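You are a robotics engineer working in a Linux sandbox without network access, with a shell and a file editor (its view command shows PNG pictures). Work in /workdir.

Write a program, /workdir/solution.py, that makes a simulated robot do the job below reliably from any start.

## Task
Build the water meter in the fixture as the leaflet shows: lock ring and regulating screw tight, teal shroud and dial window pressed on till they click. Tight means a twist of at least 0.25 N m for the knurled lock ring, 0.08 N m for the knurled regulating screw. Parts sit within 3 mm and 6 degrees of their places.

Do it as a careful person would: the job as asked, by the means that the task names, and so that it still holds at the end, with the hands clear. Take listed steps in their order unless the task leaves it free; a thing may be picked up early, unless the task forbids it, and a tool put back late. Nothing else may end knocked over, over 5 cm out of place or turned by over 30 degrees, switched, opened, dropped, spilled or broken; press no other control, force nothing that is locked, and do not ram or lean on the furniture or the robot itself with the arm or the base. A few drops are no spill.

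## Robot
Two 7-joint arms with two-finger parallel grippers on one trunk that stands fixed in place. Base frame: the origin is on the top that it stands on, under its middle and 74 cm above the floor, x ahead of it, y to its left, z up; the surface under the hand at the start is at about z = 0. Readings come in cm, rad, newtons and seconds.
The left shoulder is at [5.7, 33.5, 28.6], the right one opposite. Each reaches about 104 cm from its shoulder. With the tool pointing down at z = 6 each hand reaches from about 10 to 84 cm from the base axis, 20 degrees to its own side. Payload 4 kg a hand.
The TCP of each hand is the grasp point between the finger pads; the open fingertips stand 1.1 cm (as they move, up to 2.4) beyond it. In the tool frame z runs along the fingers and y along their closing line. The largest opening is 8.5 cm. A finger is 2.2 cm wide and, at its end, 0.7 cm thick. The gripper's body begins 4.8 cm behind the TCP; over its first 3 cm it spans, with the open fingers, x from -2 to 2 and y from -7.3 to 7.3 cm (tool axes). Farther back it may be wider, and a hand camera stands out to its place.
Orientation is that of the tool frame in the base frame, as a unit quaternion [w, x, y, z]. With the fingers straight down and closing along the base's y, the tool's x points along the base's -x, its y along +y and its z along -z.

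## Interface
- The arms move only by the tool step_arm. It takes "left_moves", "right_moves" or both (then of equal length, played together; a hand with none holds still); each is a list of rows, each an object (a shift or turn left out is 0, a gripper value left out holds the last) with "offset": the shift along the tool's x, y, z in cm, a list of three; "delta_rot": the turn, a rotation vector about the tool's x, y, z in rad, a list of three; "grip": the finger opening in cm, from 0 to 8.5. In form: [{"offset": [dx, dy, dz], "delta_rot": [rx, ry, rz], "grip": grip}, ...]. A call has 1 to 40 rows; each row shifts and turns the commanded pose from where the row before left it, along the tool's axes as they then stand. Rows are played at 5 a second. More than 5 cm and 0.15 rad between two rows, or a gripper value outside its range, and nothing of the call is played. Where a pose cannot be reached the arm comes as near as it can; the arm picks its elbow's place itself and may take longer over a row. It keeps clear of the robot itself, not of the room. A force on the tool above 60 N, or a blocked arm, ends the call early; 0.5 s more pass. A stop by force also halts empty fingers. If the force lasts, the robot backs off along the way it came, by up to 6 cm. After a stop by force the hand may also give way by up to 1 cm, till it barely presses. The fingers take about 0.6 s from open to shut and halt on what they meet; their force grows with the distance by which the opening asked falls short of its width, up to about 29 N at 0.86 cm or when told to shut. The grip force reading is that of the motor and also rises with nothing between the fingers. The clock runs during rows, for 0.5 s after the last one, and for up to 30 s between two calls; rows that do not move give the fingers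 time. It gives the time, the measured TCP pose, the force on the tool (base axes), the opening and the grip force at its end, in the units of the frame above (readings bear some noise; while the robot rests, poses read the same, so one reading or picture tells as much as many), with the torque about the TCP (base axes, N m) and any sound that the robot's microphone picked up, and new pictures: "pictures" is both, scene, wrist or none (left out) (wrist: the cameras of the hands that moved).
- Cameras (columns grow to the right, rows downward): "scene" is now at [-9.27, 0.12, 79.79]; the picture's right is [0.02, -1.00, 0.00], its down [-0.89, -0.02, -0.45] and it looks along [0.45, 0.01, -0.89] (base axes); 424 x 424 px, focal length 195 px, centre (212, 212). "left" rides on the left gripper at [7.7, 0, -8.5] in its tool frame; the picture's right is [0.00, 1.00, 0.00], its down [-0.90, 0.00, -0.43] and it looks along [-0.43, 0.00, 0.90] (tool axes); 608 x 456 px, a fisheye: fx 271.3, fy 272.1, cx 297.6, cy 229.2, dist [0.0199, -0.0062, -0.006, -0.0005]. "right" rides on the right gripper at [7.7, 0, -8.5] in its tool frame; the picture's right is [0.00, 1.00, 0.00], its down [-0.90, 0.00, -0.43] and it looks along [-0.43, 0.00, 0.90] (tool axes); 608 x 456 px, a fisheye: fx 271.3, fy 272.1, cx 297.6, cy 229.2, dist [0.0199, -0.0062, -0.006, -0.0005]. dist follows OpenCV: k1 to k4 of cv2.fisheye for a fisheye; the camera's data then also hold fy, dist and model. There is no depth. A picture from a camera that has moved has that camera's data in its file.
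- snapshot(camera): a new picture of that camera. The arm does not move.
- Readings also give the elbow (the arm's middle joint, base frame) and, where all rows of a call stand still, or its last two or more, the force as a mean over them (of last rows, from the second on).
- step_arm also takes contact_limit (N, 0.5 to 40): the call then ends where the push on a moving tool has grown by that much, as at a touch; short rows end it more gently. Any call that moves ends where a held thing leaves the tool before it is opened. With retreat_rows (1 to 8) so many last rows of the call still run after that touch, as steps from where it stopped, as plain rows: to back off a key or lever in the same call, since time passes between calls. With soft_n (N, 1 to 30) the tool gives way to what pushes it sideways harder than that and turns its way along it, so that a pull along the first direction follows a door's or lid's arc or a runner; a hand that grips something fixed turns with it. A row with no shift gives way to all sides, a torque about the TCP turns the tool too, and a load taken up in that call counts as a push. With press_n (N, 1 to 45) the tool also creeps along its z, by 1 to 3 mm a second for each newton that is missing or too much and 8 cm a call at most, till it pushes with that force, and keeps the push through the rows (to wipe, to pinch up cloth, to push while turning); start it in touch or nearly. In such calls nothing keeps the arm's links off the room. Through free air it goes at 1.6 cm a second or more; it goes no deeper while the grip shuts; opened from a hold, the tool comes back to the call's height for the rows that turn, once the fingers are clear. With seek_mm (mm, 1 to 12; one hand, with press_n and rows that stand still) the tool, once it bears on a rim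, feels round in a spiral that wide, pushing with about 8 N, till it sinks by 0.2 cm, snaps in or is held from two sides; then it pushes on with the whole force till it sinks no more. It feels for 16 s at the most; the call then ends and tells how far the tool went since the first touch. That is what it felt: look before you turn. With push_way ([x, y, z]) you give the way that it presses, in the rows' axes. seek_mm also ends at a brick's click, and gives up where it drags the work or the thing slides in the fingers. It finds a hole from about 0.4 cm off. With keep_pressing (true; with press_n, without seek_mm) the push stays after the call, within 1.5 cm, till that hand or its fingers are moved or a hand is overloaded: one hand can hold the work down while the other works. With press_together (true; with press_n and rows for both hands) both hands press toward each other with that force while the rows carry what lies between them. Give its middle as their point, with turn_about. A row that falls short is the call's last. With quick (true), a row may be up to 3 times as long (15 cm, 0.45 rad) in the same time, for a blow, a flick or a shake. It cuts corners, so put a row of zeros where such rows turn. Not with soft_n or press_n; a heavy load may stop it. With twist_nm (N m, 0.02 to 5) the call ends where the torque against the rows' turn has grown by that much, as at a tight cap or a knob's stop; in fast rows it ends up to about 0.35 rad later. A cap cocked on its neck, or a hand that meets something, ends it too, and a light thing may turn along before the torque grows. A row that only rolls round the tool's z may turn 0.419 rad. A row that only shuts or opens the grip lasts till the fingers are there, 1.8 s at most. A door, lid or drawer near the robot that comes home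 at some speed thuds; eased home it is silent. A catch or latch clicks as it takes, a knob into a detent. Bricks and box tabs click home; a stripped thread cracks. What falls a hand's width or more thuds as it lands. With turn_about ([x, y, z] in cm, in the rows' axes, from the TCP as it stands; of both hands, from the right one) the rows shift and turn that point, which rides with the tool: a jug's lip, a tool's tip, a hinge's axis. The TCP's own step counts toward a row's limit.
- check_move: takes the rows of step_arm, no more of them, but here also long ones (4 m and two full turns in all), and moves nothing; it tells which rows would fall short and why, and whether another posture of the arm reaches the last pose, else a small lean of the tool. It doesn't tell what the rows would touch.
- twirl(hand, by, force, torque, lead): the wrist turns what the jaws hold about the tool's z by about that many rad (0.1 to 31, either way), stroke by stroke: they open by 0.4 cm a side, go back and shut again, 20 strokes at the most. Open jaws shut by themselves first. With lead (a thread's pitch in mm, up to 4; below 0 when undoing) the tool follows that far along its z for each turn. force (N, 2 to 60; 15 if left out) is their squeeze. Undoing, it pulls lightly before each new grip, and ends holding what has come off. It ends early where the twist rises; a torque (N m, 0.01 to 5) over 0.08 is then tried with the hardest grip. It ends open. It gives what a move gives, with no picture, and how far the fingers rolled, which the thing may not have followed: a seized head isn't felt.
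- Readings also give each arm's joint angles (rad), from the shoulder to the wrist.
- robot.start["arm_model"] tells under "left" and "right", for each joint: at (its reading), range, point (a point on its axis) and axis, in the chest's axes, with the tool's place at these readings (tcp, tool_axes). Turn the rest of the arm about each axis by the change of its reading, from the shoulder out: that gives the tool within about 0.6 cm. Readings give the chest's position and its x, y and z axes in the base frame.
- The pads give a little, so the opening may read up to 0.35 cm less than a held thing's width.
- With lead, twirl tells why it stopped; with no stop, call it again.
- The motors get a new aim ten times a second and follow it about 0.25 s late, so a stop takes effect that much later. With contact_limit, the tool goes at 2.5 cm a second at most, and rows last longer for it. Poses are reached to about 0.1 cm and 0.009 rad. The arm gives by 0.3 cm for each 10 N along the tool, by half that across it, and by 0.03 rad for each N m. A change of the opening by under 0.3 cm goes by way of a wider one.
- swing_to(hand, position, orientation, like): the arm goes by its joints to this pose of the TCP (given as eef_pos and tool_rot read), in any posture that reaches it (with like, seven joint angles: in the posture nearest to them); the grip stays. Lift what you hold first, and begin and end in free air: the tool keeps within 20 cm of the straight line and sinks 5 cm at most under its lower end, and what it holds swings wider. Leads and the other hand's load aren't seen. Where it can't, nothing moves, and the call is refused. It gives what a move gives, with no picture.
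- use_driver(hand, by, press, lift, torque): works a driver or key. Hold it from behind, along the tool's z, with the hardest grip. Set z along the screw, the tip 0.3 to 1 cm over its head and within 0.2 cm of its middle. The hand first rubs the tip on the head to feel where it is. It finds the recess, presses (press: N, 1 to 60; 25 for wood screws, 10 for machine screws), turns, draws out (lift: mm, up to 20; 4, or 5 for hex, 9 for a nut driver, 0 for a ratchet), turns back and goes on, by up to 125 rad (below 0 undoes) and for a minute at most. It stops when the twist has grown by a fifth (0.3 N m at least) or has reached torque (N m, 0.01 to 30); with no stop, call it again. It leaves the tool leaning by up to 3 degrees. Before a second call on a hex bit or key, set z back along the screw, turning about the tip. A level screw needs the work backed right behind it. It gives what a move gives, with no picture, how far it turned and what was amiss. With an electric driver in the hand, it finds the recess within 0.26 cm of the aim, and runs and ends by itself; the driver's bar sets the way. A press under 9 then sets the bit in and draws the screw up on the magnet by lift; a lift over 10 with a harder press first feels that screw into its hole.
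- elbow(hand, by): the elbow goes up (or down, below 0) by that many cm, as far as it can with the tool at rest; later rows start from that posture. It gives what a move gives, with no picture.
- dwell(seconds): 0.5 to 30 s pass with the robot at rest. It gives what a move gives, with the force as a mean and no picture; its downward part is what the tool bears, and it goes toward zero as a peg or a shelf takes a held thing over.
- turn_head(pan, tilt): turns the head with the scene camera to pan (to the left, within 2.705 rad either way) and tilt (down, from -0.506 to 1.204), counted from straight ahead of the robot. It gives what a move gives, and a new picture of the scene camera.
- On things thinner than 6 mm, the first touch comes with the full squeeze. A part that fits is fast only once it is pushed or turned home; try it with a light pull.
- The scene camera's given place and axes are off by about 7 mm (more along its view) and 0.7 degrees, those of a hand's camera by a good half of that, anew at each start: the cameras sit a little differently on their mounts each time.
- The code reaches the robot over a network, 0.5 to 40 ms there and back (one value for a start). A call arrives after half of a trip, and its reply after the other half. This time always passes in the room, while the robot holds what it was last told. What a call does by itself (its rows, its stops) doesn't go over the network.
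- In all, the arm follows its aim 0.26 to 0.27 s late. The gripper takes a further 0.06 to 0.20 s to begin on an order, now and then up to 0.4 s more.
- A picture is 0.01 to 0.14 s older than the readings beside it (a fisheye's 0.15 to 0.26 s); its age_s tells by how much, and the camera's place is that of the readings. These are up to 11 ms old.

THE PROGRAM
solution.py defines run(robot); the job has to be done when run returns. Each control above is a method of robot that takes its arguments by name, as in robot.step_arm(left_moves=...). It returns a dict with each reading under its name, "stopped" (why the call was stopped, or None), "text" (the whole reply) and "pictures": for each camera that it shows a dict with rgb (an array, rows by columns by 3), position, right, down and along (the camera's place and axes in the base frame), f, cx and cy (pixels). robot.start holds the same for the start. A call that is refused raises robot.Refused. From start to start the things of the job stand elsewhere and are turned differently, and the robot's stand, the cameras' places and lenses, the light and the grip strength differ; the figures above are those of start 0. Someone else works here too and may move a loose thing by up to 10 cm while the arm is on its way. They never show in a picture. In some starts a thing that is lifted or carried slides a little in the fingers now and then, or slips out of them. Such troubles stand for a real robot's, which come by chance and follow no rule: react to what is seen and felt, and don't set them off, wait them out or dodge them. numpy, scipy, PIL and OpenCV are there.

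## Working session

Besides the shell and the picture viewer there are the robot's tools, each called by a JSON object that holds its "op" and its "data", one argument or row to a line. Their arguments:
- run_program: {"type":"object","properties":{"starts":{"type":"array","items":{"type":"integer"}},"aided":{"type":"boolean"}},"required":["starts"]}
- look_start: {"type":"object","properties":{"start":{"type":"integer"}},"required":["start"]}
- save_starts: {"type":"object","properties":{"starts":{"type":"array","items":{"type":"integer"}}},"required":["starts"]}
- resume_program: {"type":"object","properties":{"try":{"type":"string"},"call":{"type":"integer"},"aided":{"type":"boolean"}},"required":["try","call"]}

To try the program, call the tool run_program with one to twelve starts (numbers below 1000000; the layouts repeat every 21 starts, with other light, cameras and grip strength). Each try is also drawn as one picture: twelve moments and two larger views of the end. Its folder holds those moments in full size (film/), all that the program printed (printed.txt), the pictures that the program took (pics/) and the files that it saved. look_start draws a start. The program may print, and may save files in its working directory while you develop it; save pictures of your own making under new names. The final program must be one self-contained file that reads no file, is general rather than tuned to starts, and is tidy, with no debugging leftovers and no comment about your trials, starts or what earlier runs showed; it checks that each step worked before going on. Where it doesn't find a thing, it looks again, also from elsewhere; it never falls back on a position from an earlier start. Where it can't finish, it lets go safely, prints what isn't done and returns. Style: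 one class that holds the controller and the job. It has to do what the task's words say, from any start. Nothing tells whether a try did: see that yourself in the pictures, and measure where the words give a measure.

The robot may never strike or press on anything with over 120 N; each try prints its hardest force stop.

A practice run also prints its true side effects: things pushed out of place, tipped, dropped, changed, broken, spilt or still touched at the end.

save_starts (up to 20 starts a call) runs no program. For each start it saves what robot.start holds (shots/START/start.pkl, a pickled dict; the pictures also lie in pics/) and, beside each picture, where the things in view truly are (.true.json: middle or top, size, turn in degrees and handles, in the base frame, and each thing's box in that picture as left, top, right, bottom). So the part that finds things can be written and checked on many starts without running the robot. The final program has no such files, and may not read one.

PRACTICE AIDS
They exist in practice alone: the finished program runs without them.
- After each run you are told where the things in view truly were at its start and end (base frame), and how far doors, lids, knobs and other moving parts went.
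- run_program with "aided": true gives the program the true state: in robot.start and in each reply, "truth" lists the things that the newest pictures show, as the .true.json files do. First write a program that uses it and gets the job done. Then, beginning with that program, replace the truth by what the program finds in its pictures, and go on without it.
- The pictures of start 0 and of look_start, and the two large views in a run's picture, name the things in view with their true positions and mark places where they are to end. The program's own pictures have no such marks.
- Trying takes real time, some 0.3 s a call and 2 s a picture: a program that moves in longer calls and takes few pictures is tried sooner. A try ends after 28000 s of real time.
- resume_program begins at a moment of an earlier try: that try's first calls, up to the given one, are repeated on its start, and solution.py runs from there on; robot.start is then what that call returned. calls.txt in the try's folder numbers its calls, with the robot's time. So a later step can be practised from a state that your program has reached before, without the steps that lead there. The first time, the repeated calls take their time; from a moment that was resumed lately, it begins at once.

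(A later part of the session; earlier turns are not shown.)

```bash
cd /workdir; sed -n 1,420p dev/core.py
```

```text
"""Builds the dial water meter in its fixture, step by step as the leaflet shows.

Lengths are in cm, angles in rad, forces in N. A pose is (position, rotation matrix) in the
base frame. A part's own frame has its origin at the middle of its underside and z along its axis.
"""
import re
from functools import lru_cache
from itertools import chain, islice
from types import SimpleNamespace as Record

import cv2
import numpy as np
from scipy import fft
from scipy.ndimage import gaussian_filter1d
from scipy.optimize import least_squares
from scipy.spatial import ConvexHull
from scipy.spatial.transform import Rotation

UP, ORIGIN, LEVEL = np.array([0.0, 0.0, 1.0]), np.zeros(3), np.eye(3)
HANDS = ("left", "right")
INWARD = {"left": -1, "right": 1}  # which way round each arm swings toward the other

UPPER_ARM, FOREARM, HAND_LENGTH = 42.1, 31.4, 31.0
HOVER, LIFT = 5.0, 1.6
WORK_AREA = (51, 31)  # how far from the fixture parts are looked for, along and across it
ELBOW_ROOM = 38.5  # how far behind the fixture an elbow may go
CAMERA_IN_TOOL = (7.7, 0.0, -8.5)
CAMERA_PLACE = (0.0, -3.3, -11.0)  # the same place, from the TCP, in the camera's own axes
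LEAFLET, LEAFLET_LEAN = (42.0, 29.7), np.radians(26)
MAT = np.array([110, 132, 114], np.float32)  # pictures are scaled so that the mat has this colour

# How far the fingertips stand beyond the TCP, by opening.
TIP_REACH = ((0, 1, 2, 3, 4, 5, 6, 7, 8.5), (2.41, 2.43, 2.41, 2.35, 2.26, 2.1, 1.9, 1.62, 1.1))

# The fixture: half sizes and height of its plate, and the corners of one of its four posts.
PLATE = (9.46, 4.46, 1.0)
POST = [(u, v, z) for u in (2.81, 4.61)
        for v, z in ((1.26, 1.0), (2.39, 1.0), (2.39, 3.25), (1.6, 3.25), (1.26, 2.75))]

# Red and blue against green, on a log scale.
TINTS = {"mat": (-0.17, -0.14), "plain": (0, -0.02), "brass": (0.13, -0.45), "orange": (0.48, -0.52),
         "red": (0.36, -0.08), "blue": (-0.19, 0.14), "teal": (-0.45, 0.0)}


def part(colour, rings, height, width, tip, entry, stop, seat, radius=None, face=None):
    """rings: its shape, each (inner radius, outer radius, bottom, top), the highest last;
    width, tip: where the fingers hold it, and how high their tips then stand over its underside;
    entry, stop, seat: the heights of its underside where it first may meet the meter, where the
    hand can take it no lower, and when it is built in; radius, face: its widest face and that one's height."""
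    widest = max(rings[::-1], key=lambda each: each[1])
    return Record(colour=colour, rings=rings, height=height, width=width, tip=tip, entry=entry, stop=stop, seat=seat,
                  bore=widest[0], radius=radius or widest[1], face=face or widest[3])


PARTS = {
    "body": part("brass", [(0, 2.99, 0.1, 0.5), (2.27, 2.99, 0.5, 2.4), (2.76, 2.99, 2.4, 3.55)],
                 3.6, 6.05, 1.9, 3.25, 1.0, 1.0),
    "strainer": part("blue", [(1.95, 2.18, 0.05, 1.74)],
                     1.8, 4.4, 1.47, 3.4, 3.1, 1.5),
    "chamber": part("black", [(0, 1.88, 0.1, 0.28), (0, 0.32, 0.28, 0.34), (1.63, 1.88, 0.28, 1.72)],
                    1.8, 3.8, 1.45, 3.3, 3.0, 1.5),
    "impeller": part("plain", [(0, 0.4, 0.05, 1.75), (0, 0.47, 1.75, 2.7)],
                     2.8, 1.0, 1.8, 3.3, 1.8, 1.8, radius=1.5, face=0.9),
    "cover": part("orange", [(0.62, 1.6, 0.05, 0.35), (0.62, 1.92, 0.35, 0.5), (0.62, 0.98, 0.5, 1.44)],
                  1.5, 2.0, 0.7, 4.6, 3.0, 3.0),
    "seal": part("red", [(2.3, 2.6, 0, 0.3)],
                 0.3, 5.2, -0.15, 4.6, 4.6, 3.4, face=0.15),
    "plate": part("brass", [(1.15, 2.57, 0.1, 0.28), (1.15, 1.36, 0.28, 1.05), (0, 1.36, 1.05, 1.2)],
                  1.3, 2.75, 0.55, 4.6, 3.7, 3.7),
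    "shield": part("white", [(1.47, 2.04, 0.05, 0.9)],
                   1.0, 4.1, 0.55, 5.0, 4.05, 4.0),
    "lock": part("brass", [(2.17, 2.65, 0.05, 0.75), (2.17, 3.0, 0.75, 2.0)],
                 2.1, 6.0, 1.0, 5.0, 4.45, 4.0),
    "register": part("white", [(0, 2.0, 0.05, 0.92), (0, 2.53, 0.92, 3.06)],
                     3.2, 5.1, 1.8, 6.1, 5.2, 5.2),
    "shroud": part("teal", [(2.65, 2.97, 0.05, 2.35), (2.32, 2.97, 2.35, 2.7)],
                   2.8, 6.0, 1.2, 8.4, 6.3, 6.1),
    "window": part("white", [(2.26, 2.28, 0.05, 0.48), (2.38, 2.93, 0.48, 1.29)],
                   1.3, 5.8, 0.55, 8.9, 8.65, 8.53),
    "screw": part("brass", [(0, 0.38, 0.05, 0.54), (0, 0.85, 0.54, 1.63)],
                  1.7, 1.7, 0.8, 4.3, 4.1, 3.7),
}
RESTS = {"seal": 0.6, "screw": 0.9}  # these two are laid out on a rail and in a holder
STANDS = {"seal": "rail", "screw": "holder"}
BOSS_PLACE = np.array([-6.1, 0, 0])  # the screw's boss on the body
SEAL_RADIUS = 2.42
THREADED, SNAPPED, EITHER_WAY_UP = ("lock", "screw"), ("shroud", "window"), ("strainer", "seal", "shield")
SWEEPS = {"lock": 1.2, "screw": 0.6}  # half a stroke; at the screw a wider one would swing the fingers against the meter
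# Shifts along and across the fixture, and turns, to try where a part catches.
NUDGES = [(0, 0, 0), (0.07, 0, 0.02), (-0.07, 0, -0.02), (0, 0.08, 0), (0, -0.08, 0), (0.1, 0.1, -0.04), (-0.1, -0.1, 0.04)]

# How far a first guess may be off in its three shifts and three turns.
SLIDING, SEATED, TUMBLED = (0.5, 0.5, 0, 0, 0, 0), (0.1, 0.1, 0.1, 0.01, 0.01, 0), (0.3, 0.3, 0.3, 0.2, 0.2, 0.2)


def spin(rotvec):
    return Rotation.from_rotvec(rotvec).as_matrix()


def rotvec(matrix):
    return Rotation.from_matrix(matrix).as_rotvec()


def pointing_down(yaw, lean=0.0):
    """The tool's axes, its camera looking toward yaw; lean > 0 swings the fingers that way."""
    return spin(yaw * UP) @ spin([0, -lean, 0]) @ np.diag([-1.0, 1.0, -1.0])


def tip_reach(width):
    return float(np.interp(width, *TIP_REACH))


def wrap(angle):
    return (angle + np.pi) % (2 * np.pi) - np.pi


def tilt_of(axes):
    return float(np.arccos(np.clip(axes[2, 2], -1, 1)))


def yaw_of(axes):
    return float(np.arctan2(-axes[0, 1], axes[1, 1]))


def backed(pose, by):
    """The tool's pose drawn back along its fingers."""
    return pose[0] - by * pose[1][:, 2], pose[1]


def apart(one, other):
    """The distance between places as seen from above."""
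    return np.linalg.norm((one - other)[..., :2], axis=-1)


def scattered(place, axes, step):
    """A pose and six more on a level circle around it."""
    return [(place, axes)] + [(place + step * spin(turn * np.pi / 3 * UP)[:, 0], axes) for turn in range(6)]


def tint(rgb):
    """Red and blue against green, whatever the brightness."""
    light = np.log(rgb + 8)
    return light[..., ::2] - light[..., 1:2]


def likeness(rgb, colour, spread):
    return np.exp(-((tint(rgb) - tint(np.array(colour, np.float32))) ** 2).sum(-1) / spread ** 2)


def ring(inner, outer, bottom, top, place=ORIGIN, axes=LEVEL):
    return Record(round=True, place=place, axes=axes, low=np.array([inner or -outer, bottom]), high=np.array([outer, top]))


def block(x, y, top, bottom=0.0, place=ORIGIN, axes=LEVEL):
    return Record(round=False, place=np.array(place), axes=axes, low=np.array([-x, -y, bottom]), high=np.array([x, y, top]))


# A shape is a list of rings and blocks.
SHAPES = {name: [ring(*each) for each in PARTS[name].rings] for name in PARTS}
SHAPES.update(cup=list(SHAPES["body"]), boss=[ring(0.48, 0.85, 2.8, 3.3)], head=[ring(0, 0.82, 1.62, 1.66)],
              rail=[block(4.3, 1.4, 0.8)], holder=[block(2.7, 1.4, 0.9)],
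              fixture=[block(*PLATE)] + [block(0.9, 0.56, 3.25, 1.0, (u, v, 0)) for u in (-3.71, 3.71) for v in (-1.82, 1.82)])
SHAPES["body"] += [ring(0, 1.2, 2.9, 8.5, 2 * UP, spin([0, side * np.pi / 2, 0])) for side in (-1, 1)]
SHAPES["body"] += [ring(0.48, 0.85, 2.8, 3.3, BOSS_PLACE)]
SHAPES["impeller"] += [block(1.45, 0.09, 1.1, 0.15, axes=spin(turn * np.pi / 3 * UP)) for turn in range(3)]


def placed(shape, place, axes):
    return [Record(**{**vars(piece), "place": place + axes @ piece.place, "axes": axes @ piece.axes}) for piece in shape]


def distance(shape, points):
    """How far points lie outside a shape; below 0 they are inside it."""
    least = np.full(points.shape[:-1], np.inf)
    for piece in shape:
        local = (points - piece.place) @ piece.axes
        if piece.round:
            local = np.stack([np.hypot(local[..., 0], local[..., 1]), local[..., 2]], -1)
        beyond = np.maximum(piece.low - local, local - piece.high)
        least = np.minimum(least, np.sqrt((np.maximum(beyond, 0) ** 2).sum(-1)) + np.minimum(beyond.max(-1), 0))
    return least


def circle(count):
    angles = np.linspace(0, 2 * np.pi, int(count), endpoint=False)
    return np.c_[np.cos(angles), np.sin(angles), 0 * angles]


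@lru_cache(None)
def skin(name, step=0.2):
    """Points all over a shape's surface."""
    found = []
    for piece in SHAPES[name]:
        steps = [np.linspace(low, high, int((high - low) / step) + 2) for low, high in zip(piece.low, piece.high)]
        grid = np.stack(np.meshgrid(*steps), -1).reshape(-1, len(steps))
        grid = grid[((grid == piece.low) | (grid == piece.high)).any(1)]
        if piece.round:
            grid = np.vstack([radius * circle(7 * radius / step + 1) + height * UP for radius, height in grid if radius >= 0])
        found.append(grid @ piece.axes.T + piece.place)
    return np.vstack(found)


@lru_cache(None)
def corners(name):
    """Points and tangents along a shape's outward edges."""
    points, tangents = [], []
    for piece in SHAPES[name]:
        lines = []
        for radius, height in ((r, z) for r in (piece.low[0], piece.high[0]) for z in (piece.low[-1], piece.high[-1])):
            if piece.round and radius > 0:
                ways = circle(20 + 20 * radius)
                lines.append((radius * ways + height * UP, np.cross(UP, ways)))
            elif not piece.round:
                spoke = np.linspace(0.5, 0.93, 5)[:, None] * (radius, 0, 0) + height * UP
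                lines += [(spoke + (0, y, 0), np.tile(LEVEL[0], (5, 1))) for y in (piece.low[1], piece.high[1])]
        for local, along in lines:
            at, across, up = local @ piece.axes.T + piece.place, np.cross(along, UP) @ piece.axes.T, piece.axes[:, 2]
            inside = sum(distance(SHAPES[name], at + 0.03 * (a * across + b * up)) < 0 for a in (-1, 1) for b in (-1, 1))
            points.append(at[inside == 1])
            tangents.append(along[inside == 1] @ piece.axes.T)
    return np.vstack(points), np.vstack(tangents)


def outline(name, eye, around=()):
    """Points and tangents on the edges and flanks of a shape, but for those that it or things around it hide."""
    points, tangents = ([each] for each in corners(name))
    for piece in (piece for piece in SHAPES[name] if piece.round):
        (x, y, z), (radius, top) = (eye - piece.place) @ piece.axes, piece.high
        heights = np.arange(piece.low[1] + 0.1, top - 0.05, 0.25 / max(np.sin(np.arctan2(np.hypot(x, y), z)), 0.2))
        for side in (-1, 1):
            angle = np.arctan2(y, x) + side * np.arccos(radius / max(np.hypot(x, y), radius))
            points.append(((radius * np.cos(angle), radius * np.sin(angle), 0) + heights[:, None] * UP) @ piece.axes.T + piece.place)
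            tangents.append(np.tile(piece.axes[:, 2], (len(heights), 1)))
    points, tangents = np.vstack(points), np.vstack(tangents)
    ways = (eye - points) / np.linalg.norm(eye - points, axis=1, keepdims=True)
    sights = points[:, None] + (0.08 + np.arange(0.2, 2.8, 0.1)[:, None] ** 2) * ways[:, None]
    free = distance([*SHAPES[name], *around], sights).min(1) > -0.01
    return points[free], tangents[free]


def attitudes(name, step):
    """The ways a part may lie, about a step apart."""
    if name == "body":
        return [spin(yaw * UP) @ spin([0, pitch, 0]) @ spin([roll, 0, 0]) for yaw in np.arange(0, np.pi, 0.6 * step)
                for pitch in ((0, -0.2, 0.2) if step < 0.4 else (0,))
                for roll in np.radians((0, -20, 20, -50, 50, -90, 90, 180))]
    tilts = np.linspace(0, np.pi, 2 * int(np.pi / 2 / step) + 1)
    return [spin(tilt * way) @ spin((np.arctan2(way[1], way[0]) + turn) * UP)
            for tilt in (tilts[tilts < 1.6] if name in EITHER_WAY_UP else tilts)
            for way in circle(2 * np.pi * np.sin(tilt) / step + 1)
            for turn in ((0, np.pi / 6) if name == "impeller" else (0,))]


def hand_balls(opening):
    """The hand as balls in the tool's frame: their middles and their radii."""
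    gap, tip = opening / 2, tip_reach(opening)
    balls = np.array([(x, side * y, z, radius) for side in (-1, 1) for x, y, z, radius in (
        *((x, gap + y, tip - 0.1, 0.12) for x in (-1, 0, 1) for y in (0.1, 0.6)),
        (-0.75, gap + 0.35, tip - 0.5, 0.4), (0.75, gap + 0.35, tip - 0.5, 0.4),
        (-0.45, gap + 0.75, tip - 1.3, 0.7), (0.45, gap + 0.75, tip - 1.3, 0.7),
        (0, gap + 1.0, tip - 3.0, 1.2), (0, gap + 1.3, tip - 5.0, 1.8), (0, 5.2, -6.5, 2.2), (0, 1.5, -6.8, 2.4))]
        + [(0, 0, -z, 4.8) for z in range(10, 34, 4)] + [(*CAMERA_IN_TOOL, 3.2)])
    return balls[:, :3], balls[:, 3]


def clearance(shape, pose, opening):
    """The least gap between a shape and the hand at a pose, or at each of several places."""
    middles, radii = hand_balls(opening)
    return (distance(shape, pose[0][..., None, :] + middles @ pose[1].T) - radii).min(-1)


def stance(name, place, axes, opening):
    """How best to set down a part that has this pose in the hand, if need be not quite upright or not quite on the mat.

    Gives what that costs, the turn by which the tool then leans and the height of the TCP."""
    up = axes[:, 2] * (-1 if name in EITHER_WAY_UP and axes[2, 2] > 0 else 1)
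    way, whole = np.cross(up, UP), np.arccos(np.clip(-up[2], -1, 1))
    leans = min(whole, 1.2) * np.linspace(1, 0, 12)
    turns = Rotation.from_rotvec(-leans[:, None] * way / (np.linalg.norm(way) + 1e-9)).as_matrix()
    (middles, radii), downs = hand_balls(opening), turns[:, 2].T
    part_depth = (skin(name, 0.4) @ (axes.T @ downs)).max(0) + place @ downs
    hand_depth = (middles @ downs + radii[:, None]).max(0) + 0.05
    costs = 15 * (whole - leans) + 4 * leans + 10 * np.maximum(hand_depth - part_depth, 0)
    best = costs.argmin()
    return costs[best], turns[best], max(part_depth[best], hand_depth[best])


def flattened(points, eye, height):
    """Where the lines of sight through points meet a level plane."""
    return eye[:2] + (points - eye)[..., :2] * (eye[2] - height) / (eye[2] - points[..., 2:])


def splat(cells, size, weights=None):
    """A square image that sums up what falls into each of its cells."""
    cells = np.round(cells).astype(int)
    inside = ((cells >= 0) & (cells < size)).all(1)
    sums = np.bincount(cells[inside] @ (size, 1), None if weights is None else weights[inside], size * size)
    return sums.reshape(size, size).astype(np.float32)


def widened(mask, cells):
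    return cv2.dilate(np.minimum(mask, 1), np.ones((2 * int(cells) + 1,) * 2))


class Trouble(Exception):
    """A step did not work out."""


class MeterBuilder:
    def __init__(self, robot):
        self.robot = robot
        self.now = robot.start
        self.aim = {hand: self.pose(hand) for hand in HANDS}
        self.mount = {camera: np.zeros(6) for camera in HANDS + ("scene",)}
        self.fixture = self.leaflet = self.bench = self.meter = self.boss = self.active = self.hold = self.step = None
        self.loose, self.stands, self.built, self.heard = {}, {}, [], []
        self.setbacks, self.chance = 0, np.random.default_rng(0)

    def log(self, *words):
        pass

    # ------------------------------------------------------------------ moving

    def call(self, control, **arguments):
        """Gives the robot an order, keeps its readings and what it heard, and returns why it stopped."""
        try:
            self.now = getattr(self.robot, control)(**arguments)
        except self.robot.Refused as refusal:
            raise Trouble(f"the robot refused an order ({refusal})") from refusal
        self.heard += re.findall(r"snap|click|pop", " ".join(re.findall(r"heard:.*", self.now["text"])))
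        return self.now["stopped"]

    def pose(self, hand):
        w, x, y, z = self.now[hand + "_tool_rot"]
        return np.array(self.now[hand + "_eef_pos"], float), Rotation.from_quat([x, y, z, w]).as_matrix()

    def width(self, hand):
        return self.now[hand + "_width"]

    def rows(self, start, goals, stride):
        """The rows that lead from a pose along straight lines through the goal poses."""
        rows, (place, axes) = [], start
        for goal_place, goal_axes in goals:
            shift, turn = goal_place - place, rotvec(axes.T @ goal_axes)
            count = int(np.ceil(max(np.linalg.norm(shift) / stride, np.linalg.norm(turn) / 0.14, 0.1)))
            for i in range(count):
                offset = (axes @ spin(turn * i / count)).T @ shift / count
                rows.append({"offset": offset.tolist(), "delta_rot": (turn / count).tolist()})
            place, axes = goal_place, goal_axes
        return rows

    def play(self, hand, rows, **options):
        return self.call("step_arm", **{hand + "_moves": rows}, **options)

    def move(self, hand, *goals, stride=4.0, **options):
        """Goes through the goal poses; returns why the move was stopped, or None."""
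        rows, stopped = self.rows(self.aim[hand], goals, stride), None
        while rows and not stopped:
            stopped, rows = self.play(hand, rows[:40], **options), rows[40:]
        place, axes = self.pose(hand)
        miss, twist = place - goals[-1][0], rotvec(axes @ goals[-1][1].T)
        if stopped or np.linalg.norm(miss) > 0.5 or np.linalg.norm(twist) > 0.04:
            self.aim[hand] = place, axes
        else:
            self.aim[hand] = goals[-1][0] + 0.4 * miss, spin(0.3 * twist) @ goals[-1][1]
        self.log("move", hand, goals[-1][0], "miss", miss, twist * 100, "F", self.now[hand + "_force"], stopped)
        return stopped

    def grip(self, hand, width):
        self.play(hand, [{"grip": float(np.clip(width, 0, 8.5))}])

    # ------------------------------------------------------------------ pictures

    def view(self, camera, picture):
        """A picture with its camera's model and, for a hand's camera, the state of that hand."""
        view = Record(camera=camera, rgb=picture["rgb"].astype(np.float32), f=picture["f"],
                      fy=picture.get("fy", picture["f"]), centre=np.array([picture["cx"], picture["cy"]]),
                      dist=picture.get("dist"), given_place=np.array(picture["position"], float),
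                      given_axes=np.array([picture[k] for k in ("right", "down", "along")], float).T)
        view.mat, pixels = MAT, view.rgb[::4, ::4].reshape(-1, 3)
        for spread in (0.17, 0.1):
            view.mat = np.median(np.vstack([pixels[likeness(pixels, view.mat, spread) > 0.5], view.mat]), axis=0)
        if camera in HANDS:
            view.tool, view.opening = self.pose(camera), self.width(camera)
            view.given_place = view.tool[0] + view.given_axes @ CAMERA_PLACE
        return view

    def look(self, camera):
        """A new picture, taken once the arm has come to rest."""
        self.call("dwell", seconds=0.5)
        return self.view(camera, self.robot.snapshot(camera=camera)["pictures"][camera])

    def eye(self, view, mount=None):
        mount = self.mount[view.camera] if mount is None else mount
        return view.given_place + view.given_axes @ mount[:3], view.given_axes @ spin(mount[3:])

    def project(self, view, points, mount=None):
        place, axes = self.eye(view, mount)
        local = (points - place) @ axes
        radius = np.maximum(np.hypot(local[..., 0], local[..., 1]), 1e-9)
        angle = np.arctan2(radius, local[..., 2])
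        if view.dist is None:
            spread = np.tan(np.minimum(angle, 1.4))
        else:
            spread = angle * (1 + angle ** 2 * np.polyval(view.dist[::-1], np.minimum(angle, 1.3) ** 2))
        return view.centre + local[..., :2] * (spread / radius)[..., None] * (view.f, view.fy)

    @staticmethod
    def sample(image, pixels):
        pixels = pixels.astype(np.float32)
        return cv2.remap(image, pixels[..., 0], pixels[..., 1], cv2.INTER_LINEAR)

    def in_sight(self, view, points):
        """Which points lie inside the picture and aren't hidden by the camera's own fingers."""
        pixels = self.project(view, points)
        height, width = view.rgb.shape[:2]
        seen = ((pixels > 5) & (pixels < (width - 6, height - 6))).all(-1)
        if view.camera in HANDS:
            seen &= np.linalg.norm(pixels - view.centre, axis=-1) < 285
            place, axes = view.tool
```

```bash
cd /workdir; sed -n 420,780p dev/core.py
```

```text
            place, axes = view.tool
            eye, local = (self.eye(view)[0] - place) @ axes, (points - place) @ axes
            tip, gap = tip_reach(view.opening), view.opening / 2
            for side in (-1, 1):
                for near, far, front, half in ((gap - 0.04, gap + 0.8, tip + 0.08, 1.2),
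                                               (gap + 0.3, gap + 1.6, tip - 0.55, 1.2),
                                               (0.0, 7.3, -4.6, 2.2),
                                               (gap - 0.6, gap + 3.0, tip - 3.6, 1.9)):
                    low, high = (-half, min(side * near, side * far), -9), (half, max(side * near, side * far), front)
                    ends = (np.array([low, high]) - eye) / (local - eye + 1e-9)[..., None, :]
                    seen &= ends.min(-2).max(-1) > np.minimum(ends.max(-2).min(-1), 1)
        return seen

    # ------------------------------------------------------------------ finding things

    def ground(self, views, centre, half, pitch, height):
        """A map of a level square, each place taken from the views that look down on it most steeply."""
        def grid(count, step):
            steps = (np.arange(count) - (count - 1) / 2) * step
            return np.stack(np.broadcast_arrays(centre[0] + steps[:, None], centre[1] + steps, height), -1)

        count = int(half / pitch / 2)
        coarse, image, total = grid(count, 4 * pitch), 1e-9 * MAT, 1e-9
        for view in views:
            way = self.eye(view)[0] - coarse
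            seen = cv2.erode(self.in_sight(view, coarse).astype(np.float32), np.ones((2, 2)))
            weight = seen * np.maximum(way[..., 2] / np.linalg.norm(way, axis=2), 0.45) ** 12
            pixels, weight = (cv2.resize(a.astype(np.float32), None, fx=4, fy=4)
                              for a in (self.project(view, coarse), weight))
            image, total = image + weight[..., None] * self.sample(view.rgb, pixels) * MAT / view.mat, total + weight
        image, seen = (image / total[..., None]).astype(np.float32), (total > 2e-5).astype(np.float32)
        sparse = image[::4, ::4]
        bare = (likeness(sparse, MAT, 0.1) * seen[::4, ::4])[..., None]
        shade = cv2.GaussianBlur(np.dstack([sparse / MAT * bare, bare]), (0, 0), 1.2 / pitch) + 0.02
        image /= cv2.resize(shade[..., :3] / shade[..., 3:], None, fx=4, fy=4)
        return Record(points=grid(4 * count, pitch), rgb=image, seen=seen, pitch=pitch, mat=likeness(image, MAT, 0.14))

    @staticmethod
    def average(ground, layer, mask):
        """The mean of a map's layer under a mask, for every place of the mask."""
        mask = mask.astype(np.float32)
        total = cv2.filter2D(layer.astype(np.float32) * ground.seen, -1, mask, borderType=cv2.BORDER_CONSTANT)
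        seen = cv2.filter2D(ground.seen, -1, np.abs(mask), borderType=cv2.BORDER_CONSTANT)
        return total / np.maximum(seen, 0.7 * np.abs(mask).sum())

    def search(self, ground, pattern, size, yaws):
        """Slides and turns a pattern of (layer, mask) pairs over a map; gives the best score and its pose."""
        steps = np.arange(-int(size / ground.pitch), int(size / ground.pitch) + 1) * ground.pitch
        x, y = np.meshgrid(steps, steps, indexing="ij")
        found = []
        for yaw in yaws:
            pairs = pattern(x * np.cos(yaw) + y * np.sin(yaw), y * np.cos(yaw) - x * np.sin(yaw))
            score = np.prod([np.maximum(self.average(ground, *pair), 0) for pair in pairs], axis=0)
            best = np.unravel_index(score.argmax(), score.shape)
            found.append((float(score[best]), (ground.points[best] * (1, 1, 0), spin(yaw * UP))))
        return max(found, key=lambda each: each[0])

    @staticmethod
    def coloured(ground, colour):
        """How surely each place of a map has a colour."""
        shade, light = tint(ground.rgb), ground.rgb.max(2) / MAT[1]
        odds = {name: np.exp(-50 * ((shade - np.float32(each)) ** 2).sum(2).clip(0, 1.2)) for name, each in TINTS.items()}
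        share = odds.get(colour, odds["plain"]) / sum(odds.values())
        if colour == "black":
            return share * np.clip(2.5 - 3 * light, 0, 1)
        return share * np.clip(3 * light - 2.4, 0, 1) if colour == "white" else share

    @staticmethod
    def grain(ground):
        """The cosine and sine of twice the direction across a map's edges; near 0 where there are none."""
        light = cv2.GaussianBlur(np.log(ground.rgb + 8), (0, 0), 0.8)
        dx, dy = (np.gradient(light, ground.pitch, axis=axis) for axis in (0, 1))
        strength = (dx ** 2 + dy ** 2).sum(2) + 0.15
        return (dx ** 2 - dy ** 2).sum(2) / strength, 2 * (dx * dy).sum(2) / strength

    def round_score(self, ground, name):
        """How well each place of a map suits the middle of a part's widest face."""
        part = PARTS[name]
        inner, outer = part.bore, part.radius
        steps = np.arange(-int((outer + 2) / ground.pitch), int((outer + 2) / ground.pitch) + 1) * ground.pitch
        radius, angle = np.hypot(steps[:, None], steps), np.arctan2(steps, steps[:, None])
        ways, colour = self.grain(ground), self.coloured(ground, part.colour)

        def within(layer, low, high):
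            return self.average(ground, layer, (radius >= low) & (radius < high))

        def circling(low, high):
            """1 where the edges in this band run round the middle, -1 where they are spokes."""
            band = (radius >= low) & (radius < high)
            return sum(self.average(ground, way, band * turn(2 * angle)) for way, turn in zip(ways, (np.cos, np.sin))) * 2 / np.pi

        if name == "impeller":
            terms = [-1.5 * circling(0.7, 1.4), 1.5 * within(colour, 0, 1.2), 3 * within(ground.mat, 1.8, 2.3) - 1.4]
        elif name == "seal":
            terms = [2 * within(colour, 2.2, 2.7), within(1 - colour, 0, 1.8), within(1 - colour, 3.0, 3.5)]
        else:
            hollow = inner > 1.4 and name not in ("body", "chamber")
            terms = [circling(outer - 0.12, outer + 0.12), within(colour, inner * hollow, outer - 0.05),
                     1.6 * within(1 - colour, outer + 0.3, outer + 0.9)]
            terms += [1.5 * within(1 - colour, 0, inner - 0.3), 1.3 * circling(inner - 0.12, inner + 0.12)] if hollow else []
        return np.prod(np.clip(terms + [2.5 * within(ground.mat, outer + 0.6, outer + 2)], 0, 1), axis=0)

    def find_fixture(self, ground, yaws):
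        """A white plate with four dark posts and the mat all round."""
        white = (1 - ground.mat) * np.clip(3 * ground.rgb.min(2) / MAT[1] - 2.5, 0, 1)

        def pattern(u, v):
            outside = np.maximum(abs(u) - PLATE[0], abs(v) - PLATE[1])
            post = (abs(abs(u) - 3.7) < 0.9) & (abs(abs(v) - 1.8) < 0.6)
            border = np.clip(outside - 0.2, 0, 0.5) * (outside < 1.8)
            return [(white, np.clip(-outside, 0, 0.5) * (outside > -1.5)), (1 - white * (ground.rgb.min(2) > 150), post)] + [
                (ground.mat, border * (side * v > PLATE[1])) for side in (-1, 1)] + [(ground.mat, border * (abs(v) < PLATE[1]))]
        return self.search(ground, pattern, 13, yaws)

    def find_leaflet(self, ground, yaws):
        """Its lower edge: paper behind it, the mat before it and beyond both of its ends."""
        mat, half = ground.mat, LEAFLET[0] / 2
        paper = (1 - mat) * np.clip(4 * ground.rgb[..., 0] / MAT[0] - 3, 0, 1)

        def pattern(u, v):
            return [(mat, np.clip(-v, 0, 0.5) * (v > -2) * (abs(u) < half)),
                    (paper, np.clip(v, 0, 0.5) * (v < 1.5) * (abs(u) < half)),
                    (1 - mat, (abs(v - 4) < 2) & (abs(u) < half - 3))] + [
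                    (mat, (abs(u - side * (half + 2)) < 1.5) & (abs(v - 0.7) < 0.7)) for side in (-1, 1)]
        return self.search(ground, pattern, half + 4, yaws)

    def part_map(self, views, name, centre, half, pitch):
        """Places on the bench, and how well each suits a part."""
        ground = self.ground(views, centre, half, pitch, PARTS[name].face + RESTS.get(name, 0))
        places, score = ground.points * (1, 1, 0), self.round_score(ground, name)
        u, v, _ = np.moveaxis((places - self.leaflet[0]) @ self.leaflet[1], -1, 0)
        score[(abs(u) < LEAFLET[0] / 2 + 2) & (v > 0)] = 0
        u, v, _ = np.moveaxis((places - self.fixture[0]) @ self.fixture[1], -1, 0)
        score[(abs(u) < PLATE[0]) & (abs(v) < PLATE[1]) | (abs(v) > WORK_AREA[1])] = 0
        return places[score > 0.1], score[score > 0.1]

    def best_place(self, name, places, score):
        """The best score and place that no other part claims, and the best score elsewhere."""
        for other, (place, axes) in self.loose.items():
            beside = distance(placed(SHAPES[other], place, axes), places + 2 * UP) > 0.5
            score = score * (other == name or beside & (apart(places, place) > PARTS[other].radius + 0.5))
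        if not score.any():
            return 0, None, 0
        place = places[score.argmax()]
        return score.max(), place, (score * (apart(places, place) > 2.5)).max()

    def take_stock(self, views):
        """Finds the parts that aren't built in yet, the surest first, and the two stands."""
        maps = {name: self.part_map(views, name, self.fixture[0], WORK_AREA[0], 0.15) for name in PARTS if name not in self.built}
        self.loose = {}
        while maps:
            found = {name: self.best_place(name, *each) for name, each in maps.items()}
            name = max(found, key=lambda each: found[each][0] / (found[each][2] + 0.1))
            self.log("stock", name, *found[name])
            if found[name][0] > 0.2:
                self.find_stand(views, name, found[name][1])
                self.loose[name] = self.locate(views, name, found[name][1])[0]
            del maps[name]

    def find_stand(self, views, name, near):
        """Notes the stand that a part is laid out on, if it is close by: a bar with the mat all round."""
        if name not in STANDS:
            return
        length, width, height = SHAPES[STANDS[name]][0].high
        ground = self.ground(views, near, 3.3 * length, 0.1, height)

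        def pattern(u, v):
            outside = np.maximum(abs(u) - length, abs(v) - width)
            border = (outside > 0) * np.clip(0.8 - outside, 0, 1)
            return [(1 - ground.mat, outside < 0), (1 - ground.mat, (outside < 0) * np.clip(0.5 + outside, 0, 1)),
                    (ground.mat, border * (abs(v) < width)), (ground.mat, border * (abs(u) < length))]
        score, pose = self.search(ground, pattern, length + 1.2, [yaw_of(self.fixture[1])])
        self.log("stand", name, score, pose[0], apart(pose[0], near))
        if score > 0.18 and apart(pose[0], near) < length + 2 and apart(pose[0], self.stands.get(STANDS[name], pose)[0]) < 2:
            self.stands[STANDS[name]] = pose

    @staticmethod
    def best_turn(ground, place, layer, mask):
        """The axes about a place that bring the most of a map's layer under a mask."""
        x, y, _ = np.moveaxis(ground.points - place, -1, 0)
        yaws = np.radians(np.arange(0, 360, 2))
        sums = [(layer * ground.seen * mask(x * np.cos(yaw) + y * np.sin(yaw), y * np.cos(yaw) - x * np.sin(yaw))).sum()
                for yaw in yaws]
        return spin(yaws[np.argmax(sums)] * UP)

    def body_axes(self, views, place):
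        """The pipe gives the body's direction but for half a turn; the boss on one end settles it."""
        ground = self.ground(views, place, 9, 0.125, place[2] + 2.0)
        axes = self.best_turn(ground, place, self.coloured(ground, "brass"),
                              lambda u, v: (abs(abs(u) - 6) < 2.3) * np.clip(1.8 - abs(v), 0, 1))
        ends = [self.fit_boss(views, place + side * axes @ BOSS_PLACE) for side in (1, -1)]
        self.log("boss ends", [round(end[1], 2) for end in ends])
        way = place - max(ends, key=lambda end: end[1])[0]
        return spin(np.arctan2(way[1], way[0]) * UP)

    def dial_axes(self, views, place):
        """The counter's window lies across the upper half of the dial."""
        ground = self.ground(views, place, 2.2, 0.04, place[2] + PARTS["register"].height)
        light = ground.rgb[..., 1]
        marks = cv2.morphologyEx(light, cv2.MORPH_BLACKHAT, np.ones((19, 19)))
        return self.best_turn(ground, place, marks, lambda u, v: (abs(u) < 1.7) * (abs(v - 0.75) < 0.35))

    def footing(self, name, place):
        """Where a part's underside is if it stands about here on the bench."""
        in_holder = name == "screw" and "holder" in self.stands and apart(self.stands["holder"][0], place) < 1.5
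        return np.r_[place[:2], RESTS[name] if in_holder else 0]

    def locate(self, views, name, place):
        """The exact pose of a part that lies about here on the bench, and how well the pictures bear it out."""
        if name == "seal":
            return self.fit_seal(views, (place * (1, 1, 0) + RESTS[name] * UP, np.eye(3)), (1, 1, 0.5, 0.3, 0.3))
        guesses = [guess for step in (0.3, 0.6) for guess in scattered(self.footing(name, place), LEVEL, step)]
        (place, axes), share = self.fit_round(views, name, guesses, SLIDING)
        return (place, self.body_axes(views, place) if name == "body" else axes), share

    # ------------------------------------------------------------------ fitting shapes to pictures

    @staticmethod
    def fixture_edges(eye):
        """Points and tangents on the outlines of the fixture's plate and posts."""
        outlines = [(np.array(PLATE) * [(1, 1, 1), (-1, 1, 1), (-1, -1, 1), (1, -1, 1)], 0.5)]
        for signs in ((1, 1, 1), (-1, 1, 1), (-1, -1, 1), (1, -1, 1)):
            post = np.array(POST) * signs
            outlines.append((post[ConvexHull(flattened(post, eye, 0)).vertices], 0.22))
        points, tangents = [], []
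        for polygon, pitch in outlines:
            for start, end in zip(polygon, np.roll(polygon, -1, 0)):
                length = np.linalg.norm(end - start)
                for along in np.arange(0.3, length - 0.25, pitch):
                    points.append(start + (end - start) * along / length)
                    tangents.append((end - start) / length)
        return np.array(points), np.array(tangents)

    def match_edges(self, view, edges, pose, reach):
        """For the model's edge points in sight, finds the picture's edge within reach pixels.

        Returns the points (in the model's frame), the pixels found and the edges' normals."""
        place, axes = pose
        points, tangents = edges((self.eye(view)[0] - place) @ axes)
        seen = self.in_sight(view, points @ axes.T + place)
        points, tangents = points[seen], tangents[seen]
        if len(points) == 0:
            return Record(points=points, pixels=np.zeros((0, 2)), normals=np.zeros((0, 2)), contrast=0, tried=0)
        pixels = self.project(view, points @ axes.T + place)
        along = self.project(view, (points + 0.01 * tangents) @ axes.T + place) - pixels
        along /= np.linalg.norm(along, axis=1, keepdims=True)
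        normals = along[:, ::-1] * (-1, 1)
        steps = np.arange(-reach - 2, reach + 2.01, 0.25)
        lines = pixels[:, None] + steps[:, None] * normals[:, None]
        profile = sum(self.sample(view.rgb, lines + k * along[:, None]) for k in (-1, 0, 1)) / 3
        slope = 4 * np.linalg.norm(gaussian_filter1d(profile, 2.2, axis=1, order=1), axis=2)
        peak = (slope >= np.roll(slope, 1, 1)) & (slope > np.roll(slope, -1, 1)) & (np.abs(steps) <= reach)
        peak &= slope > 2.5 + 0.03 * profile.mean(2)
        best = (peak * slope * np.exp(-0.5 * (steps / (0.6 * reach)) ** 2)).argmax(1)
        index = np.flatnonzero(peak.any(1))
        best = best[index]
        # Blur mixes light linearly, so that is the scale on which an edge's middle is true.
        light = (profile[index] / 255) ** 2.2
        slope = np.linalg.norm(gaussian_filter1d(light, 2.2, axis=1, order=1), axis=2)
        best = (slope * (np.abs(steps - steps[best, None]) < 0.8)).argmax(1)
        each = np.arange(len(index))
        before, top, after = (slope[each, best + k] for k in (-1, 0, 1))
        offset = steps[best] + 0.125 * np.clip((before - after) / np.minimum(before - 2 * top + after, -1e-9), -1, 1)
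        contrast = (light[each, best + 5] - light[each, best - 5]).mean(1)
        return Record(points=points[index], pixels=pixels[index] + offset[:, None] * normals[index],
                      normals=normals[index], contrast=contrast, tried=len(points))

    def misfit(self, view, match, pose, mount=None):
        pixels = self.project(view, match.points @ pose[1].T + pose[0], mount)
        return ((pixels - match.pixels) * match.normals).sum(1)

    def fit(self, views, edges, pose, freedom, reaches=(4, 2.5, 1.5)):
        """Shifts and turns a model till its edges lie on those of the pictures.

        freedom is how far each of the three shifts and turns is expected to be off (0: fixed).
        Returns the pose and the share of the model's edge points that the pictures bear out."""
        freedom = np.array(freedom, float)
        free = np.flatnonzero(freedom)

        def moved(change):
            full = np.zeros(6)
            full[free] = change
            return pose[0] + full[:3], spin(full[3:]) @ pose[1]

        def misfits(change):
            return np.concatenate([self.misfit(v, m, moved(change)) for v, m in zip(views, matches)])

        change = np.zeros(len(free))
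        for reach in reaches:
            matches = [self.match_edges(view, edges, moved(change), reach) for view in views]
            for _ in range(4):
                errors = misfits(change)
                slopes = np.array([misfits(change + 1e-4 * unit) - errors for unit in np.eye(len(free))]) / 1e-4
                weighted = slopes / (1 + (errors / (0.3 * reach)) ** 2)
                change = change - np.linalg.solve(weighted @ slopes.T + np.diag(freedom[free] ** -2.0),
                                                  weighted @ errors + change * freedom[free] ** -2.0)
        tried = max(sum(match.tried for match in matches), 20)
        return moved(change), float((np.abs(misfits(change)) < 0.8).sum() / tried)

    def fit_round(self, views, name, poses, freedom):
        """The best fit of an upright part from several first guesses, since one rim is easily taken for the next."""
        if name == "seal":
            return self.fit_seal(views, poses[0], freedom[:5])
        if name == "impeller":
            poses = [(place, axes @ spin(turn * np.pi / 12 * UP)) for place, axes in poses for turn in range(4)]
            freedom = (*freedom[:5], 0.2)
        plainest = {"body": "cup", "screw": "head"}.get(name, name)
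        return max((self.fit(views, lambda eye: outline(plainest, eye), pose, freedom) for pose in poses), key=lambda each: each[1])

    def fit_boss(self, views, place):
        pose, share = self.fit(views, lambda eye: outline("boss", eye), (place, LEVEL), SLIDING, (5, 3, 2, 1.5))
        return pose[0], share

    def fit_seal(self, views, pose, freedom):
        """The seal is too thin for edges: this lays a circle through the lines of sight to its red."""
        middle, eyes, ways = pose[0] + PARTS["seal"].face * pose[1][:, 2], [], []
        for view in views:
            ground, eye = self.ground([view], middle, 3.6, 0.06, middle[2]), self.eye(view)[0]
            red = ground.points[cv2.erode(self.coloured(ground, "red") * ground.seen, np.eye(3, dtype=np.uint8)) > 0.4]
            eyes, ways = eyes + [np.tile(eye, (len(red), 1))], ways + [red - eye]
        eyes, ways, freedom = np.vstack(eyes), np.vstack(ways), np.array(freedom, float)

        def hits(change):
            """Where the lines of sight meet the seal's plane, in its own frame."""
            place, axes = middle + change[:3], spin([*change[3:], 0]) @ pose[1]
            lengths = ((place - eyes) @ axes[:, 2]) / (ways @ axes[:, 2])
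            return (eyes + ways * lengths[:, None] - place) @ axes

        def misfits(x):
            return np.r_[np.linalg.norm(hits(x * freedom), axis=1) - SEAL_RADIUS, 0.3 * x]

        x = np.zeros(5)
        for spread in (0.4, 0.15, 0.08):
            x = least_squares(misfits, x, loss="cauchy", f_scale=spread, max_nfev=25).x
        near = hits(x * freedom)[np.abs(misfits(x)[:-5]) < 0.15]
        counts = np.histogram(np.arctan2(near[:, 1], near[:, 0]), 36, (-np.pi, np.pi))[0]
        axes = spin([*(x * freedom)[3:], 0]) @ pose[1]
        return (middle + (x * freedom)[:3] - PARTS["seal"].face * axes[:, 2], axes), float(np.mean(counts > 2))

    def calibrate(self, hand, views, fixture):
        """Finds how the hand's camera sits on its mount, and where this arm has the fixture."""
        def misfits(x):
            pose, glare = (x[6:9], spin(x[9] * UP)), x[10]
            edges = [self.misfit(view, match, pose, x[:6]) - glare * match.contrast
                     for view, match in zip(views, matches)]
            return np.concatenate(edges + [x[:6] * (1, 1, 1, 50, 50, 50), [5 * x[8], 0.2 * glare]])

        x = np.r_[self.mount[hand], fixture[0], rotvec(fixture[1])[2], 0]
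        for reach in (15, 10, 6, 4, 2.5, 2):
            matches = [self.match_edges(view, self.fixture_edges, fixture, reach) for view in views]
            x = least_squares(misfits, x, loss="cauchy", f_scale=0.25 * reach, x_scale="jac", max_nfev=15).x
            self.mount[hand], fixture = x[:6], (x[6:9], spin(x[9] * UP))
        self.log("calibrated", hand, x[:3], np.degrees(x[3:6]), x[6:], np.median(np.abs(misfits(x))))
        return fixture, (np.abs(misfits(x)) < 0.8).sum() / sum(match.tried for match in matches)

    # ------------------------------------------------------------------ finding a part however it lies

    def things(self, *ignore):
        """The poses of all that is known to be on the bench."""
        known = {"fixture": self.fixture, **self.stands, **self.loose}
        known.update({name: (self.seat(name), self.fixture[1]) for name in self.built})
```

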